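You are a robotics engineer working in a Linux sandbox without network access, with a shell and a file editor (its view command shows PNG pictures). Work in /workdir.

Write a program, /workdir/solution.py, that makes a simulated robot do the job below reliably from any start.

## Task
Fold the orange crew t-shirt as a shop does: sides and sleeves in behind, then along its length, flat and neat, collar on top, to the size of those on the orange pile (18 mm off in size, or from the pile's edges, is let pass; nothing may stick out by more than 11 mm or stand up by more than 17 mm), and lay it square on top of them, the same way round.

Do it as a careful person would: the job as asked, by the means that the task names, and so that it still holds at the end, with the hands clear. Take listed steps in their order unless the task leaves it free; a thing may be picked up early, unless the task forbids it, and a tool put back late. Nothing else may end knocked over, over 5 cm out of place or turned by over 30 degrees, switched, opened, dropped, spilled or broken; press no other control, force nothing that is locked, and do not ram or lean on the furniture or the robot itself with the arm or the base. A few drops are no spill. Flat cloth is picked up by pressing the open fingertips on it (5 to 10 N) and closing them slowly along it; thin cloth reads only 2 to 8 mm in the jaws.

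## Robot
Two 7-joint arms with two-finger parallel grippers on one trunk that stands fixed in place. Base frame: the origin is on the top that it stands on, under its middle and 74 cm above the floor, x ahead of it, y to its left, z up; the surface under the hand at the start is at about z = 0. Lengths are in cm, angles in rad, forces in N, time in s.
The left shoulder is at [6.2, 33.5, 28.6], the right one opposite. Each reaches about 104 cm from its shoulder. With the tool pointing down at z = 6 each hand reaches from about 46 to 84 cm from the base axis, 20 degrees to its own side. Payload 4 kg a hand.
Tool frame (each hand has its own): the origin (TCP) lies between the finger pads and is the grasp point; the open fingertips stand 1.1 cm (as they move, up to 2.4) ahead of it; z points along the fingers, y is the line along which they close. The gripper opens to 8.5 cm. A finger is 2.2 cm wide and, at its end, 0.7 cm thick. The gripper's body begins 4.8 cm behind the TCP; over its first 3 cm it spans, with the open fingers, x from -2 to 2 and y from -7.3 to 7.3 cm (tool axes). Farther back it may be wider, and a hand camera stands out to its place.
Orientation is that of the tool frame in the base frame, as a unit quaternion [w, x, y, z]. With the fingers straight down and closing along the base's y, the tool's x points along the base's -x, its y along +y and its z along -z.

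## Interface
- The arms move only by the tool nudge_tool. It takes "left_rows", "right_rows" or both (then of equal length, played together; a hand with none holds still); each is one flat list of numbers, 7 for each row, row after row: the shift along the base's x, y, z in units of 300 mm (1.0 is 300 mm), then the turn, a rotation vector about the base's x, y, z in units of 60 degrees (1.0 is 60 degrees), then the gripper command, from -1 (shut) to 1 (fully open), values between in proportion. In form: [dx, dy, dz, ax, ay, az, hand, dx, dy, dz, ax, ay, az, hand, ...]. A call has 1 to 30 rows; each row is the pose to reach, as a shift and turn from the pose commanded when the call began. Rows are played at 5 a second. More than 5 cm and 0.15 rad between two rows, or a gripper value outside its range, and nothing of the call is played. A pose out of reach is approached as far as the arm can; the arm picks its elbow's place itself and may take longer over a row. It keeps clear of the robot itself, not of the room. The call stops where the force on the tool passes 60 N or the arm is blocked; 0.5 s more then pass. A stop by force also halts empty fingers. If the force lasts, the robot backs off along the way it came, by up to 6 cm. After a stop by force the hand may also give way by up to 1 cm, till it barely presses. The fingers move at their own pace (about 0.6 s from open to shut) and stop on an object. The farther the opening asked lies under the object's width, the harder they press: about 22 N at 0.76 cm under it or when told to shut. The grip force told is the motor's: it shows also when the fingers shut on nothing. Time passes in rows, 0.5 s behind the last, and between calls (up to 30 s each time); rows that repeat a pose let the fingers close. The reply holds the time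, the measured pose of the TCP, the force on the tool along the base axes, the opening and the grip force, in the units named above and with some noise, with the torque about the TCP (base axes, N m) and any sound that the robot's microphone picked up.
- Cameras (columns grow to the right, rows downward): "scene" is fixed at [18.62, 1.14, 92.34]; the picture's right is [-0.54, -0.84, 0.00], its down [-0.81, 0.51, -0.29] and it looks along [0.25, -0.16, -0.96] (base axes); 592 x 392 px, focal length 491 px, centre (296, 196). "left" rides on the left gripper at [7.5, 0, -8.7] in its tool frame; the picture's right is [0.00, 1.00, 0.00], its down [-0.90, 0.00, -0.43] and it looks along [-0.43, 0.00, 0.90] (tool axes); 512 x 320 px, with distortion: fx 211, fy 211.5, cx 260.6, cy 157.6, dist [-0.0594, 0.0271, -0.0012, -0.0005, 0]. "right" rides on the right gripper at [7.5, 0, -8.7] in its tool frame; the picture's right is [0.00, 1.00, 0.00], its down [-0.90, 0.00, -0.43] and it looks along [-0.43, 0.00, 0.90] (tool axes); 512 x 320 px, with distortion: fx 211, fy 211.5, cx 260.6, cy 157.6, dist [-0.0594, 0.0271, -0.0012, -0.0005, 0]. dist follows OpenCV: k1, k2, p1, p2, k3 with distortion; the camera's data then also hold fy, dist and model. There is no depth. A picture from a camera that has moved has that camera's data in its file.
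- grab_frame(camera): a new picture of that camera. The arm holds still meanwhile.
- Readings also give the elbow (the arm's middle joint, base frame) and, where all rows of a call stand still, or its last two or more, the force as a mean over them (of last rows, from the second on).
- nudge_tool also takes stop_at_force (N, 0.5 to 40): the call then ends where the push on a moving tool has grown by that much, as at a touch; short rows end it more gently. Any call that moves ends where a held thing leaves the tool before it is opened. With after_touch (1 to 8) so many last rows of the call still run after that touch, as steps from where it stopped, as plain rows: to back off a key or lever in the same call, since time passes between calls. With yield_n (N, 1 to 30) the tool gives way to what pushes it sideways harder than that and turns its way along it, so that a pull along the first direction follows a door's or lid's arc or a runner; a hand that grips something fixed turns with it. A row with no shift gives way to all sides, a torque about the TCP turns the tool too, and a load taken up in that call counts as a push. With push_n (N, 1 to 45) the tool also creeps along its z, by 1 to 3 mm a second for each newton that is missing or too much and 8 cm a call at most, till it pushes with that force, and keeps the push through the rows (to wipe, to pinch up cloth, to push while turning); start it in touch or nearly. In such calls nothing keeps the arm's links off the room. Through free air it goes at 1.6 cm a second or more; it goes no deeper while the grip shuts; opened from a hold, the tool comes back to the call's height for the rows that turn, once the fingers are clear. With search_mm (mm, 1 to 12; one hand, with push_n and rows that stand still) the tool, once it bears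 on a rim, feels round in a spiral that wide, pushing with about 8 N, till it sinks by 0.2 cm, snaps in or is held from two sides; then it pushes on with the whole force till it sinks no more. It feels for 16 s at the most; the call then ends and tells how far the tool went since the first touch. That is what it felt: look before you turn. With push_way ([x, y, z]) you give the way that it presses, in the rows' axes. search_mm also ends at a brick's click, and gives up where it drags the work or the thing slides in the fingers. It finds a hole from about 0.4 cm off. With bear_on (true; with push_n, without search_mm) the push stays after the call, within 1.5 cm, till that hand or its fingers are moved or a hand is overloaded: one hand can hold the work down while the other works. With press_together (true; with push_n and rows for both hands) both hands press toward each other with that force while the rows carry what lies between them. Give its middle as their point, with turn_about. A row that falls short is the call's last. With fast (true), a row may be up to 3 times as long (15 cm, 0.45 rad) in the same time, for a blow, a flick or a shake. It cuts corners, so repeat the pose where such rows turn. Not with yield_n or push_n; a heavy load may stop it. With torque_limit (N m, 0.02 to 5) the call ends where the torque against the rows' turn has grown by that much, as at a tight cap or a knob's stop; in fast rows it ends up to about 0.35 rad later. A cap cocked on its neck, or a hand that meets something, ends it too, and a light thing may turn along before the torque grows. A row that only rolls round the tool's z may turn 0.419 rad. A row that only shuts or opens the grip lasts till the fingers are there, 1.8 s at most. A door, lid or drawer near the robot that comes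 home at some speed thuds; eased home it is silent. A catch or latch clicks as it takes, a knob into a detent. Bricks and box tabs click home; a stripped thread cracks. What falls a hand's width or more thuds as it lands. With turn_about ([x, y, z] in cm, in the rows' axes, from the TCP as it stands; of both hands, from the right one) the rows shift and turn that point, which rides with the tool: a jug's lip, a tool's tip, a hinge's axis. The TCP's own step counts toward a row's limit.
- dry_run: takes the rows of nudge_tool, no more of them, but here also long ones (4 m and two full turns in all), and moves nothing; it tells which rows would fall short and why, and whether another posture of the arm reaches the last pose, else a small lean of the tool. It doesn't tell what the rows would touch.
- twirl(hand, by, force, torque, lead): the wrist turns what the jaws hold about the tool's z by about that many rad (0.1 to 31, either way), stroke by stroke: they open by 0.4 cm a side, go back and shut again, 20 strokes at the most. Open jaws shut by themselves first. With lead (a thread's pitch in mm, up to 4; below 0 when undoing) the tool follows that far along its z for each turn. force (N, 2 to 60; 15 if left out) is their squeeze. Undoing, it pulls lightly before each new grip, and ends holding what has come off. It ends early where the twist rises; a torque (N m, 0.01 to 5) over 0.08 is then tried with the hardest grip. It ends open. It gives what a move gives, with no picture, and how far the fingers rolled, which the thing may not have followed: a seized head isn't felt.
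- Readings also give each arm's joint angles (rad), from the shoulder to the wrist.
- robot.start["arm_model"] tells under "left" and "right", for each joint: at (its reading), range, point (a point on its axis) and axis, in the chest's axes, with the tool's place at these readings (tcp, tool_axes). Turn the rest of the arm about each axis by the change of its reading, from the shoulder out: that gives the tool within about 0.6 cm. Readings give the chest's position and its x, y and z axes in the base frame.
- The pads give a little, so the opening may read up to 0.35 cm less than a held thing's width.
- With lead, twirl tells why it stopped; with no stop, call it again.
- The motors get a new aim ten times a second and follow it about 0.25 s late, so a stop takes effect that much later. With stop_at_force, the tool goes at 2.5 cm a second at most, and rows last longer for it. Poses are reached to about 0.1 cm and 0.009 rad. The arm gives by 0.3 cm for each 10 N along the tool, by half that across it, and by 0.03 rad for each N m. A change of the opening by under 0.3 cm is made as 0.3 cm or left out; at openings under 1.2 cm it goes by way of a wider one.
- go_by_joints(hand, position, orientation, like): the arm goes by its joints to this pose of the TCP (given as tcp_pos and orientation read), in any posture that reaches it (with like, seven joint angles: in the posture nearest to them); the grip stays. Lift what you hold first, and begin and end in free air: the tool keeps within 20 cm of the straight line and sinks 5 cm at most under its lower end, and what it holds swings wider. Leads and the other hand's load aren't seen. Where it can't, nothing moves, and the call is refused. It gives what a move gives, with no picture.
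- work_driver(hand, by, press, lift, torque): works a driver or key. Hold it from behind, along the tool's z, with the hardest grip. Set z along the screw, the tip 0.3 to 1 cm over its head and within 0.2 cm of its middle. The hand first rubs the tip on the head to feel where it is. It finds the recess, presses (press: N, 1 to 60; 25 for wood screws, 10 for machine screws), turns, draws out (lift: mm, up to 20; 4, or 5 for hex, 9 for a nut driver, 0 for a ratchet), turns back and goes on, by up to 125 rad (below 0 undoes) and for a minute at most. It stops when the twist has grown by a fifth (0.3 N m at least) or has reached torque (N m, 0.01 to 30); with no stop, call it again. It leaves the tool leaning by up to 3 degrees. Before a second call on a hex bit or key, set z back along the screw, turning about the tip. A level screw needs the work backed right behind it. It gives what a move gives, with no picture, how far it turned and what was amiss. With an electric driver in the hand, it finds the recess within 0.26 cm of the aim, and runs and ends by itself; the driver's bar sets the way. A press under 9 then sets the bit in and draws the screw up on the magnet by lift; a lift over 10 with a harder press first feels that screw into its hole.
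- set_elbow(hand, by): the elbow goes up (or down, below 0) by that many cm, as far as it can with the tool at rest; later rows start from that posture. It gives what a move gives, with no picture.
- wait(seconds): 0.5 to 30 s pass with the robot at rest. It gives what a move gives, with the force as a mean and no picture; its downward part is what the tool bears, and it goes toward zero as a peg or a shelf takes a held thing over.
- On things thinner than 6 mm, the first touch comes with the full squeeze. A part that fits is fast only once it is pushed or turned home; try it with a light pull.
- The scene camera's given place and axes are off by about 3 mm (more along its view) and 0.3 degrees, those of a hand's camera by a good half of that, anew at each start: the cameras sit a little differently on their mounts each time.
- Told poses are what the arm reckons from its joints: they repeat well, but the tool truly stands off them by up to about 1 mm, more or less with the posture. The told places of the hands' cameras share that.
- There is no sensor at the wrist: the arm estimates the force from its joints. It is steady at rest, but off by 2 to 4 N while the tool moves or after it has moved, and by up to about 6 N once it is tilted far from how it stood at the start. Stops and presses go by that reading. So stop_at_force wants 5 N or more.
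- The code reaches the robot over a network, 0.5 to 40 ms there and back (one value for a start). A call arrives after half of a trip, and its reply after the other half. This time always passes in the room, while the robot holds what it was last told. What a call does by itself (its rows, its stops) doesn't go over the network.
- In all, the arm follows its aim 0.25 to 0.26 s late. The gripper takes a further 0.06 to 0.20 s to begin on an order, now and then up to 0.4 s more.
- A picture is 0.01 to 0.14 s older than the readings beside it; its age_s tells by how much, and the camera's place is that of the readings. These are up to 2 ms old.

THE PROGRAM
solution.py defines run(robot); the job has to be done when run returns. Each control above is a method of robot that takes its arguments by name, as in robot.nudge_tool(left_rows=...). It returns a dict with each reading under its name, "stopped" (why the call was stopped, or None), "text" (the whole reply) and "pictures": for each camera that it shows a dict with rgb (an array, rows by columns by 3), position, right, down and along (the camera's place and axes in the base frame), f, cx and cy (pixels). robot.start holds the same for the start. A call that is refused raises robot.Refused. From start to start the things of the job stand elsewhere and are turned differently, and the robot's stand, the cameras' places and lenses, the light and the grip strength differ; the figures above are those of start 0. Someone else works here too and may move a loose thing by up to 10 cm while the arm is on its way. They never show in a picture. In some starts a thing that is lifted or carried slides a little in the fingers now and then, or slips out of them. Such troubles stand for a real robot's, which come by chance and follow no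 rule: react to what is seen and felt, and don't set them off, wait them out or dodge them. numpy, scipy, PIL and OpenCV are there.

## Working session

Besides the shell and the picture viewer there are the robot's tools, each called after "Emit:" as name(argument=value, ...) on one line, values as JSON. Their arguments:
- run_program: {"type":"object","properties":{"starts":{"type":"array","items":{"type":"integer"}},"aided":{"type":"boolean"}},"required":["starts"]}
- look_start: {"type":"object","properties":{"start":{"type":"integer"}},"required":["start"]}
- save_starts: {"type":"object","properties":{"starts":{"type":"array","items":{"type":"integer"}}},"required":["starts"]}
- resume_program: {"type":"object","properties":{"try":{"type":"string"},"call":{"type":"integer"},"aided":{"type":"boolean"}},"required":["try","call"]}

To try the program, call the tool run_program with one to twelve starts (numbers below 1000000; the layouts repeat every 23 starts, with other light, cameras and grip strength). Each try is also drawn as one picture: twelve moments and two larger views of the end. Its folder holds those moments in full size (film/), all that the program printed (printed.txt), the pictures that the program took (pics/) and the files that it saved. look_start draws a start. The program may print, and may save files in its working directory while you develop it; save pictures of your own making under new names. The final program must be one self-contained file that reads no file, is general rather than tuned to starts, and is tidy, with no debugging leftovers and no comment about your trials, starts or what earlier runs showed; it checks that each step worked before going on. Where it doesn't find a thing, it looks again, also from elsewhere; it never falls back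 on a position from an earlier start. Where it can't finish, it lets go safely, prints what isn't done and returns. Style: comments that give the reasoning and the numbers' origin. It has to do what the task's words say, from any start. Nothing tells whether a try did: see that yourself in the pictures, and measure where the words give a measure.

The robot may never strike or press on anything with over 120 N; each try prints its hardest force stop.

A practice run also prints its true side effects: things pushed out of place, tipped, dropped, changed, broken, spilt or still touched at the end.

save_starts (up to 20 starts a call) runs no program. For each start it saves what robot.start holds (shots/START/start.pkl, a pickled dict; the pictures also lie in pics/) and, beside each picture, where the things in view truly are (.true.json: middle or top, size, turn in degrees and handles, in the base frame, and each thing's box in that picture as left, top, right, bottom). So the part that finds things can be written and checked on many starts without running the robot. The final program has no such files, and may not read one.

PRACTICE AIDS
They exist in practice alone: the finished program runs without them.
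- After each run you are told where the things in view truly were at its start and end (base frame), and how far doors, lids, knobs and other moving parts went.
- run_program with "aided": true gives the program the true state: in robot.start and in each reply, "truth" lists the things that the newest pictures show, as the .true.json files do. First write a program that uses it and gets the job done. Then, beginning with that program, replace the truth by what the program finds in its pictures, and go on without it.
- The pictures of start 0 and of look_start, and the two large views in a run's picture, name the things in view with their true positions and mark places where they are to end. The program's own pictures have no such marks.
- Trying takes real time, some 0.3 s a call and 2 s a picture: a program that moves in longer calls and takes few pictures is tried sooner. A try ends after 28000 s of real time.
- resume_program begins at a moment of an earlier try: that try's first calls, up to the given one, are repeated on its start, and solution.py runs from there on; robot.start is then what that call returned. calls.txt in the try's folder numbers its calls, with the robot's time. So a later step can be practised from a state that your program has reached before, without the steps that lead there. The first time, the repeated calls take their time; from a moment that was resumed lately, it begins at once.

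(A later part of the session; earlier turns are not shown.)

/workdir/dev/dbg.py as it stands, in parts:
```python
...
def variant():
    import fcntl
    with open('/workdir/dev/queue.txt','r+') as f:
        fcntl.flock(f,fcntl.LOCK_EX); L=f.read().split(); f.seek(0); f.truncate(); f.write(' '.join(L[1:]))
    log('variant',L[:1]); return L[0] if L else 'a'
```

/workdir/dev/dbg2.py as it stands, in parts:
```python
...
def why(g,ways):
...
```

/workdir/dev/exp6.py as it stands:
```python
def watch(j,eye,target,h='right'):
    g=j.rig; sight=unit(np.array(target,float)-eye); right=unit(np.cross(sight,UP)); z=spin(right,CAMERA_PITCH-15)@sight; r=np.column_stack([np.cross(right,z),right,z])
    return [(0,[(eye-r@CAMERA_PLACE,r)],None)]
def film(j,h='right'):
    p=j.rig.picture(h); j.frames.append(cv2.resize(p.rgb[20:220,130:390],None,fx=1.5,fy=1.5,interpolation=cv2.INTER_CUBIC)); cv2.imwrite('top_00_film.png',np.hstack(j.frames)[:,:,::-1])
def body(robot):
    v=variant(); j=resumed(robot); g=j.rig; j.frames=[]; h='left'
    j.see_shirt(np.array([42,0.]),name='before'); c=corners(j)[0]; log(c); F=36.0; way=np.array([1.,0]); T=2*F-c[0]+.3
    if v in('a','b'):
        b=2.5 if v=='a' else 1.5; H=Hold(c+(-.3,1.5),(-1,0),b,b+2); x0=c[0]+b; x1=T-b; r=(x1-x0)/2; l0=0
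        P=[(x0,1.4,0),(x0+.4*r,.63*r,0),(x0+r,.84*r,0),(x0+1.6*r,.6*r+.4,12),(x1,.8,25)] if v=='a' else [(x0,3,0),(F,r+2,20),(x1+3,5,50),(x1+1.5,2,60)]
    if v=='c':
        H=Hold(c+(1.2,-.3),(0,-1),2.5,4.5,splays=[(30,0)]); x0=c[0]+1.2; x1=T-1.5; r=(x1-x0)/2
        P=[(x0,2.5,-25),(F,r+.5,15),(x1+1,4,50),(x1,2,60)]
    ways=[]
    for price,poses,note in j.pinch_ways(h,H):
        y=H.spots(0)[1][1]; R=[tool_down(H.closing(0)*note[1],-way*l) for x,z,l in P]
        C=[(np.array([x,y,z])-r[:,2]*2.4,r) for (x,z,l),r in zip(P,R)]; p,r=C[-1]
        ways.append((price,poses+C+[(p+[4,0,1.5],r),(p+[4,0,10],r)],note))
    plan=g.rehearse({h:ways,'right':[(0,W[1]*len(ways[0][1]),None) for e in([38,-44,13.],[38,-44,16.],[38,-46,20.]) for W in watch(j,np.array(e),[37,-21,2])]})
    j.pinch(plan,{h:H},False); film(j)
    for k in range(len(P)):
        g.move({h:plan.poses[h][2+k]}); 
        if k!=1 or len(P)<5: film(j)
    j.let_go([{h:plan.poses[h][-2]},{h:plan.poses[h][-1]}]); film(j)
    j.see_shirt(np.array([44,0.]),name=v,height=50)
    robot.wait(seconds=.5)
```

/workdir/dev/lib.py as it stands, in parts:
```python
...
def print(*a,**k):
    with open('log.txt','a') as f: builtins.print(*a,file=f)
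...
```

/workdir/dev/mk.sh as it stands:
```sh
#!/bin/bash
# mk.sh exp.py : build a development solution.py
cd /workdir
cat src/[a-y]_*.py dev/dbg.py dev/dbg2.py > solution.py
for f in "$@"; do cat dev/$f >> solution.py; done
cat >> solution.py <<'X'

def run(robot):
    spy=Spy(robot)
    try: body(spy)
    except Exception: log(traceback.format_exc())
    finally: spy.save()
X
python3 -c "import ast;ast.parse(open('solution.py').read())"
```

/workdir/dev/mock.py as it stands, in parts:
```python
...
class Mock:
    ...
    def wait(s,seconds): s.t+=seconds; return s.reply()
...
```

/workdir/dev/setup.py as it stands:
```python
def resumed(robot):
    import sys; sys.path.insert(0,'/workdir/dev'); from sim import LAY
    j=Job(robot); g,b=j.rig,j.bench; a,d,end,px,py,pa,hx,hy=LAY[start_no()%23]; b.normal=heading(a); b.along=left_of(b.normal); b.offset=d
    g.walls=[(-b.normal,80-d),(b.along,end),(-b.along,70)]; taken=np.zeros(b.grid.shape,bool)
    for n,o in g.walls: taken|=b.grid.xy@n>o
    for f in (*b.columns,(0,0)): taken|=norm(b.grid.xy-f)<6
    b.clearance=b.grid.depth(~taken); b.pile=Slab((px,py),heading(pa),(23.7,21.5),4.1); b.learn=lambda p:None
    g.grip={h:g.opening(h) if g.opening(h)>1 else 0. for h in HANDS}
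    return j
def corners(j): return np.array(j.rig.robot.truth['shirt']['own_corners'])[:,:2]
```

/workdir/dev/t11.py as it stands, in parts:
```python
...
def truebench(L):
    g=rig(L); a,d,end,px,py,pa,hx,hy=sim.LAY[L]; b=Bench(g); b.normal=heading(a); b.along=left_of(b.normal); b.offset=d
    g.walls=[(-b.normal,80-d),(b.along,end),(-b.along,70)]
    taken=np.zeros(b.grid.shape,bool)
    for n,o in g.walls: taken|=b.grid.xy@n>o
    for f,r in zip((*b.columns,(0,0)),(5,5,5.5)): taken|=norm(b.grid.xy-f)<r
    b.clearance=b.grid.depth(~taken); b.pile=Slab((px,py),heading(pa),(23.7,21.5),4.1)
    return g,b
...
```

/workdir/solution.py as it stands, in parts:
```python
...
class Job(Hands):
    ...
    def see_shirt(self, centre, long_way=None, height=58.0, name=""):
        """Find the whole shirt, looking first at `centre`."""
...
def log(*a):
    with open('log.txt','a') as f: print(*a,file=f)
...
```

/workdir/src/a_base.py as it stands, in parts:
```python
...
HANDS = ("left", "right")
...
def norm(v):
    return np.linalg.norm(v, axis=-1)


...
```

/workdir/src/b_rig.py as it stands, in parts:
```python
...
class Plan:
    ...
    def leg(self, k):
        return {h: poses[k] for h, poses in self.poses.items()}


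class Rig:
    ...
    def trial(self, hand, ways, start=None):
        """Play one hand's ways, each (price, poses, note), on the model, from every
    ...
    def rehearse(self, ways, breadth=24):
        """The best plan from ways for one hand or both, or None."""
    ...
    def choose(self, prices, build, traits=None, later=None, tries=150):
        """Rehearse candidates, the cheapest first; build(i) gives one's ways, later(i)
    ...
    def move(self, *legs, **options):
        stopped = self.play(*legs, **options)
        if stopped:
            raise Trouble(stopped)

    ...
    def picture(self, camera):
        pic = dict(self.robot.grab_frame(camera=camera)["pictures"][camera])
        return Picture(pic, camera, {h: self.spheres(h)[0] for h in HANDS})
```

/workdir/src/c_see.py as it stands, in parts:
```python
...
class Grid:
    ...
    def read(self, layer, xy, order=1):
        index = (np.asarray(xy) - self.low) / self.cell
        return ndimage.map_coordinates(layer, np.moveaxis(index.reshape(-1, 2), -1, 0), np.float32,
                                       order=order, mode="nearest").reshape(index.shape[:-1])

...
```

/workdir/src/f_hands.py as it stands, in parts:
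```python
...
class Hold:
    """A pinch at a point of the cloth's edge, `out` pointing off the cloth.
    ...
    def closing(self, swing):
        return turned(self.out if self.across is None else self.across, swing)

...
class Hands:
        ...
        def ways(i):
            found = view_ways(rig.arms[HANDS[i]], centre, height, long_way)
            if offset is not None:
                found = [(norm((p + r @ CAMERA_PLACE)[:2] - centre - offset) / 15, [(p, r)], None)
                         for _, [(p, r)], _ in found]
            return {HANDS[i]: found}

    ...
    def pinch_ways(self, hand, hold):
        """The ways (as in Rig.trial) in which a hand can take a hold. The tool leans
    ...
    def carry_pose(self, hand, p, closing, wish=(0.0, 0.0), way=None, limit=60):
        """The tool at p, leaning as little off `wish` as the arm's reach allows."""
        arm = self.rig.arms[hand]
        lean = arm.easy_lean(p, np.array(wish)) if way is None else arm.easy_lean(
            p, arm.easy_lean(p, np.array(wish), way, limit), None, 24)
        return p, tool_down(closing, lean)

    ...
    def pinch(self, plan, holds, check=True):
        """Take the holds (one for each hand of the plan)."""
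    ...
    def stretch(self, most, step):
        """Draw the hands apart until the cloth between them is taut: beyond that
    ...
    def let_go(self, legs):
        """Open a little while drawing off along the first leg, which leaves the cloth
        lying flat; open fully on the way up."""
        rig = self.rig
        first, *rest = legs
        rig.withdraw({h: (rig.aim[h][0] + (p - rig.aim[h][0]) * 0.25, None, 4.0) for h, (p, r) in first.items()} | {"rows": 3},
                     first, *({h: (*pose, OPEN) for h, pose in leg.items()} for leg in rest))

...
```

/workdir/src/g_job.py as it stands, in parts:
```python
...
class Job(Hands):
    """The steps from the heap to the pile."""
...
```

View /workdir/dev/v.png

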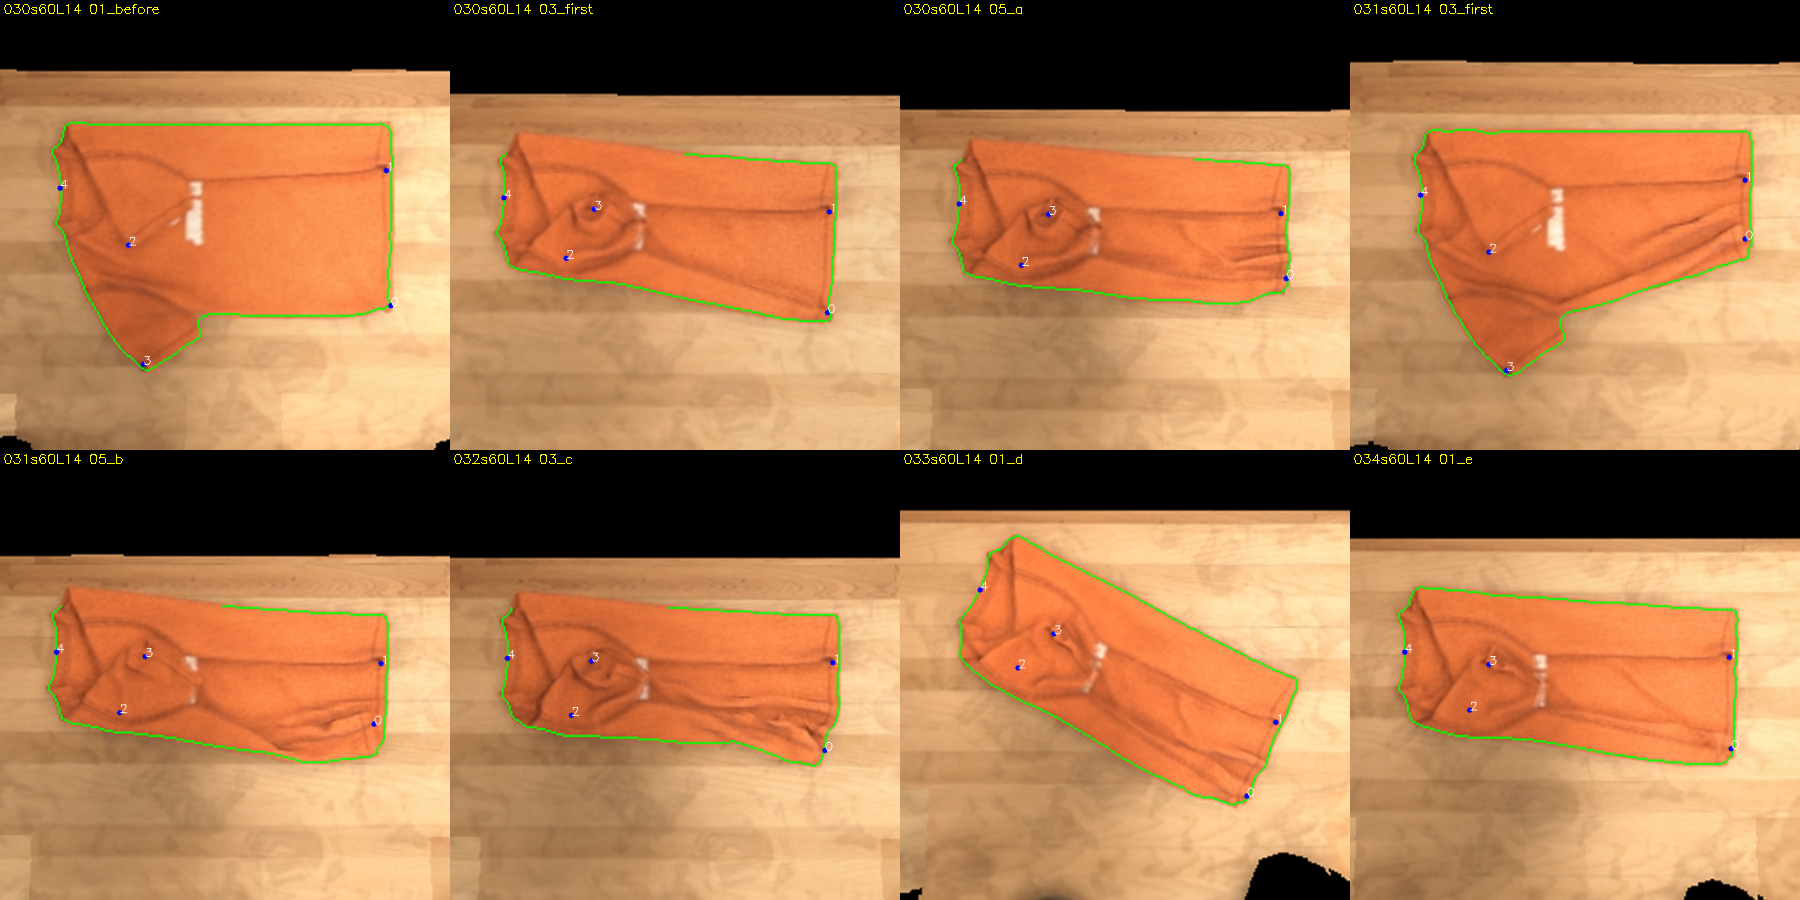

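```bash
cd /workdir/dev && cat > t13.py <<'E'
from t11 import *
g,b=truebench(14); j=Job(g.robot); j.rig=g; j.bench=b
exec(open('exp6.py').read().split('def film')[0])
for e in ([38,-44,13.],[38,-44,16.],[38,-46,20.],[38,-44,24.],[40,-42,20.],[44,-42,18.],[50,-40,18.]):
    t=g.trial('right',watch(j,np.array(e),[37,-21,2])); print(e,t[0][0] if t else None)
E
python3 t13.py
```

```text
[38, -44, 13.0] None
[38, -44, 16.0] None
[38, -46, 20.0] None
[38, -44, 24.0] None
[40, -42, 20.0] None
[44, -42, 18.0] None
[50, -40, 18.0] 0.28829081059896944
```

```bash
cd /workdir && sed -i 's/for e in(\[38,-44,13.\],\[38,-44,16.\],\[38,-46,20.\])/for e in([48,-42,17.],[50,-40,18.],[52,-42,16.],[50,-46,20.])/' dev/exp6.py && python3 - <<'E'
p='dev/exp6.py'; s=open(p).read()
s=s.replace("c=corners(j)[0]; log(c); F=36.0; way=np.array([1.,0]); T=2*F-c[0]+.3","c=np.array([29.2,-22.2]); F=35.7; way=np.array([1.,0]); T=2*F-c[0]+.3")
s=s.replace("    j.see_shirt(np.array([42,0.]),name='before'); c","    c")
open(p,'w').write(s)
E
dev/mk.sh setup.py exp6.py; echo a b c > dev/queue.txt; grep "pic\[" runs/030_start60/log.txt | head -1
cat > dev/mockres.py <<'E'
# quick run of an experiment on the mock
import sys,os; sys.path.insert(0,'/workdir/dev'); from sim import *
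L=int(sys.argv[1]); os.makedirs(f'/tmp/mock_start{L}',exist_ok=True); os.chdir(f'/tmp/mock_start{L}')
for v in sys.argv[2:]:
    os.system('rm -f *'); ns={}; exec(compile(open('/workdir/solution.py').read(),'solution.py','exec'),ns); ns['variant']=lambda:v; m=Sim(ns,L); m.poly=np.array([[56,24],[56,-23],[29,-23],[29,5],[21,13],[35,24.]]); ns['run'](m); print(v,''.join(l[:200] for l in open('log.txt').readlines()[-3:]))
E
python3 dev/mockres.py 14 a b c
```

```text
#3 pic[0] left  [[30.2, -22.4, 0.2], [49.4, -21.8, 1.7], [38.8, 15.0, 1.6], [21.8, 12.8, 0.5]] [47.0, 24.7, 0.2] 0.75 2.7
a AttributeError: 'NoneType' object has no attribute 'postures'

END real 0 sim 0.0

b AttributeError: 'NoneType' object has no attribute 'postures'

END real 0 sim 0.0

c AttributeError: 'NoneType' object has no attribute 'postures'

END real 0 sim 0.0
```

```bash
cd /workdir && python3 - <<'E'
p='dev/exp6.py'; s=open(p).read()
s=s.replace("    plan=g.rehearse({h:ways,'right':[(0,W[1]*len(ways[0][1]),None) for e in([48,-42,17.],[50,-40,18.],[52,-42,16.],[50,-46,20.]) for W in watch(j,np.array(e),[37,-21,2])]})",
"""    W={h:ways,o:[(norm(np.array(e)-[38,-42,14])/30,W[1]*len(ways[0][1]),None) for e in itertools.product((38,44,50,56,62),(-38,-44,-50),(14.,18.,23.)) for W in watch(j,np.array(e),[37,-21,2])]}
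    plan=g.rehearse(W,100); log('WHY',why(g,{h:ways}),plan and plan.poses[o][0][0])""").replace("h='left'\n","h='left'; o='right'\n")
open(p,'w').write(s)
E
dev/mk.sh setup.py exp6.py; python3 dev/mockres.py 14 a b c; grep WHY /tmp/mock_start14/log.txt
```

```text
a AttributeError: 'NoneType' object has no attribute 'postures'

END real 1 sim 0.0

b AttributeError: 'NoneType' object has no attribute 'postures'

END real 1 sim 0.0

c AttributeError: 'NoneType' object has no attribute 'postures'

END real 1 sim 0.0

WHY left 4:196.9near@[44.0, -20.0, 6.0] 5:176.1miss@[43.0, -20.0, 3.0] 6:75.7miss@[47.0, -20.0, 5.0] 7:74.9miss@[47.0, -20.0, 13.0] None
```

```bash
cd /workdir && sed -i "s/h='left'; o='right'/h='right'; o='left'/; s/def film(j,h='right')/def film(j,h='left')/; s/norm(np.array(e)-\[38,-42,14\])/norm(np.array(e)-[36,-4,14])/; s/itertools.product((38,44,50,56,62),(-38,-44,-50),(14.,18.,23.))/itertools.product((30,36,42),(-4,0,5),(15.,18.,23.))/" dev/exp6.py; dev/mk.sh setup.py exp6.py; for v in a b c; do python3 dev/mockres.py 14 $v; grep WHY /tmp/mock_start14/log.txt; done
```

```text
a SEE a area 1322 print 0 unseen 0.0 centre [42.   0.8]
#25 wait  t=39.7 real=0 l:[37.7, 62.3, 32.1] F[0, 0, 0] o8.5 r:[38.2, -12.0, 40.1] F[0, 0, 0] o8.5 
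END real 3 sim 39.7

WHY right  [36.25789346 -8.38418885  4.38621749]
b AttributeError: 'NoneType' object has no attribute 'postures'

END real 1 sim 0.0

WHY right 6:14.6miss@[49.0, -21.0, 5.0] 7:26.3miss@[49.0, -21.0, 13.0] None
c AttributeError: 'NoneType' object has no attribute 'postures'

END real 1 sim 0.0

WHY right 0:0.7j3@[30.0, -22.0, 11.0] 1:7.0miss@[30.0, -22.0, 2.0] 2:31.3miss@[29.0, -20.0, 5.0] 3:6.7miss@[36.0, -20.0, 8.0] 5:0.9j5@[43.0, -20.0, 3.0] 6:10.6miss@[47.0, -20.0, 5.0] 7:18.6miss@[47.0, -20.0, 13.0] None
```

```bash
cd /workdir && cat > dev/exp7.py <<'E'
def film(j,h='scene'):
    p=j.rig.picture(h); j.frames.append(cv2.resize(p.rgb,(453,300),interpolation=cv2.INTER_AREA)); cv2.imwrite('top_00_film.png',np.hstack(j.frames)[:,:,::-1])
def carry(j,holds,paths,way):
    def build(i):
        B={}
        for h,H,P in zip(orders[i],holds,paths):
            B[h]=[(price,poses+[j.carry_pose(h,np.array(p,float),H.closing(0)*n[1],np.array(n[2])+way*l,way) for p,l in P],n) for price,poses,n in j.pinch_ways(h,H)]
        return B
    orders=list(itertools.permutations(HANDS,len(holds))); i,plan=j.rig.choose([0,0],build); log('NOTE',orders[i],plan.cost,plan.notes)
    j.pinch(plan,dict(zip(orders[i],holds))); return plan
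def zlay(j,H=22.,X=49.,W=20.,quick=False):
    g=j.rig; holds=[Hold((36.2,21.6),(0,1),1.8,4.,(1,0)),Hold((37.1,-22.6),(0,-1),1.8,4.,(1,0))]
    P=lambda y:[((36,y*.95,12),0),((26,y*.95,36),0),((20,y*.95,42),0),((X-10,y,H+4),0),((X,y,H+2.4),0),((X-4,y,H+1),0),((X-W*.6,y,H*.5+2.4),10),((X-W,y,3.6),20),((X-W-4,y,5),20),((X-W-4,y,14),10)]
    plan=carry(j,holds,[P(20.),P(-20.)],np.array([1.,0]))
    g.move(*(plan.leg(k) for k in(2,3,4))); w=(j.stretch(46,1.)-.7-40)/2
    L=[{h:(plan.poses[h][k][0]+[0,w*sg,0],plan.poses[h][k][1]) for h,sg in zip(HANDS,(1,-1))} for k in range(5,12)]
    g.move(*L[:2]); film(j); g.move(*L[2:4]); film(j); g.move(L[4]); film(j); j.let_go(L[5:])
def body(robot):
    v=variant(); j=resumed(robot); g=j.rig; j.frames=[]
    zlay(j,float(v))
    j.see_shirt(np.array([40,0.]),name=v,height=50)
    robot.wait(seconds=.5)
E
dev/mk.sh setup.py exp7.py; python3 dev/mockres.py 14 21; echo 21 > dev/queue.txt
```

```text
21 SEE 21 area 1329 print 0 unseen 0.0 centre [41.9  0.8]
#29 wait  t=35.0 real=0 l:[34.2, 12.0, 40.1] F[0, 0, 0] o8.5 r:[34.2, -12.0, 40.1] F[0, 0, 0] o8.5 
END real 2 sim 35.0
```

```bash
cd /workdir; ls; ls dev src; wc -l src/*.py dev/*.py; cat dev/queue.txt; cat dev/exp7.py; cat dev/setup.py; cat dev/mk.sh
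```

```text
dev
old
pics
runs
shots
solution.py
src
start0
dev:
__pycache__
cmp.py
data.py
dbg.py
dbg2.py
exp0.py
exp1.py
exp2.py
exp3.py
exp4.py
exp5.py
exp6.py
exp7.py
films.py
geo.py
hooks.py
kin.py
lay.py
lib.py
maps.py
mk.sh
mock.py
mockres.py
plans.py
queue.txt
reach.py
res.sh
setup.py
sheet.py
sheet0.png
sheet1.png
sim.py
t1.py
t10.py
t11.py
t12.py
t13.py
t2.py
t3.py
t4.py
t5.py
t6.py
t7.py
t8.py
t9.py
tops.py
tt.py
v.png
v2.png

src:
a_base.py
b_rig.py
c_see.py
d_bench.py
e_shirt.py
f_hands.py
g_job.py
   234 src/a_base.py
   313 src/b_rig.py
   161 src/c_see.py
   191 src/d_bench.py
    69 src/e_shirt.py
   375 src/f_hands.py
   181 src/g_job.py
    19 dev/cmp.py
    26 dev/data.py
    55 dev/dbg.py
    53 dev/dbg2.py
    77 dev/exp0.py
    89 dev/exp1.py
    40 dev/exp2.py
    19 dev/exp3.py
    21 dev/exp4.py
    32 dev/exp5.py
    28 dev/exp6.py
    22 dev/exp7.py
     8 dev/films.py
    23 dev/geo.py
     5 dev/hooks.py
    26 dev/kin.py
    21 dev/lay.py
    78 dev/lib.py
    20 dev/maps.py
    35 dev/mock.py
     5 dev/mockres.py
     8 dev/plans.py
    16 dev/reach.py
    10 dev/setup.py
    18 dev/sheet.py
    53 dev/sim.py
    16 dev/t1.py
    15 dev/t10.py
    37 dev/t11.py
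    25 dev/t12.py
     5 dev/t13.py
    17 dev/t2.py
    10 dev/t3.py
    20 dev/t4.py
    12 dev/t5.py
     8 dev/t6.py
    33 dev/t7.py
    10 dev/t8.py
    19 dev/t9.py
    15 dev/tops.py
    12 dev/tt.py
  2585 total
21
def film(j,h='scene'):
    p=j.rig.picture(h); j.frames.append(cv2.resize(p.rgb,(453,300),interpolation=cv2.INTER_AREA)); cv2.imwrite('top_00_film.png',np.hstack(j.frames)[:,:,::-1])
def carry(j,holds,paths,way):
    def build(i):
        B={}
        for h,H,P in zip(orders[i],holds,paths):
            B[h]=[(price,poses+[j.carry_pose(h,np.array(p,float),H.closing(0)*n[1],np.array(n[2])+way*l,way) for p,l in P],n) for price,poses,n in j.pinch_ways(h,H)]
        return B
    orders=list(itertools.permutations(HANDS,len(holds))); i,plan=j.rig.choose([0,0],build); log('NOTE',orders[i],plan.cost,plan.notes)
    j.pinch(plan,dict(zip(orders[i],holds))); return plan
def zlay(j,H=22.,X=49.,W=20.,quick=False):
    g=j.rig; holds=[Hold((36.2,21.6),(0,1),1.8,4.,(1,0)),Hold((37.1,-22.6),(0,-1),1.8,4.,(1,0))]
    P=lambda y:[((36,y*.95,12),0),((26,y*.95,36),0),((20,y*.95,42),0),((X-10,y,H+4),0),((X,y,H+2.4),0),((X-4,y,H+1),0),((X-W*.6,y,H*.5+2.4),10),((X-W,y,3.6),20),((X-W-4,y,5),20),((X-W-4,y,14),10)]
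    plan=carry(j,holds,[P(20.),P(-20.)],np.array([1.,0]))
    g.move(*(plan.leg(k) for k in(2,3,4))); w=(j.stretch(46,1.)-.7-40)/2
    L=[{h:(plan.poses[h][k][0]+[0,w*sg,0],plan.poses[h][k][1]) for h,sg in zip(HANDS,(1,-1))} for k in range(5,12)]
    g.move(*L[:2]); film(j); g.move(*L[2:4]); film(j); g.move(L[4]); film(j); j.let_go(L[5:])
def body(robot):
    v=variant(); j=resumed(robot); g=j.rig; j.frames=[]
    zlay(j,float(v))
    j.see_shirt(np.array([40,0.]),name=v,height=50)
    robot.wait(seconds=.5)
def resumed(robot):
    import sys; sys.path.insert(0,'/workdir/dev'); from sim import LAY
    j=Job(robot); g,b=j.rig,j.bench; a,d,end,px,py,pa,hx,hy=LAY[start_no()%23]; b.normal=heading(a); b.along=left_of(b.normal); b.offset=d
    g.walls=[(-b.normal,80-d),(b.along,end),(-b.along,70)]; taken=np.zeros(b.grid.shape,bool)
    for n,o in g.walls: taken|=b.grid.xy@n>o
    for f in (*b.columns,(0,0)): taken|=norm(b.grid.xy-f)<6
    b.clearance=b.grid.depth(~taken); b.pile=Slab((px,py),heading(pa),(23.7,21.5),4.1); b.learn=lambda p:None
    g.grip={h:g.opening(h) if g.opening(h)>1 else 0. for h in HANDS}
    return j
def corners(j): return np.array(j.rig.robot.truth['shirt']['own_corners'])[:,:2]
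#!/bin/bash
# mk.sh exp.py : build a development solution.py
cd /workdir
cat src/[a-y]_*.py dev/dbg.py dev/dbg2.py > solution.py
for f in "$@"; do cat dev/$f >> solution.py; done
cat >> solution.py <<'X'

def run(robot):
    spy=Spy(robot)
    try: body(spy)
    except Exception: log(traceback.format_exc())
    finally: spy.save()
X
python3 -c "import ast;ast.parse(open('solution.py').read())"
```

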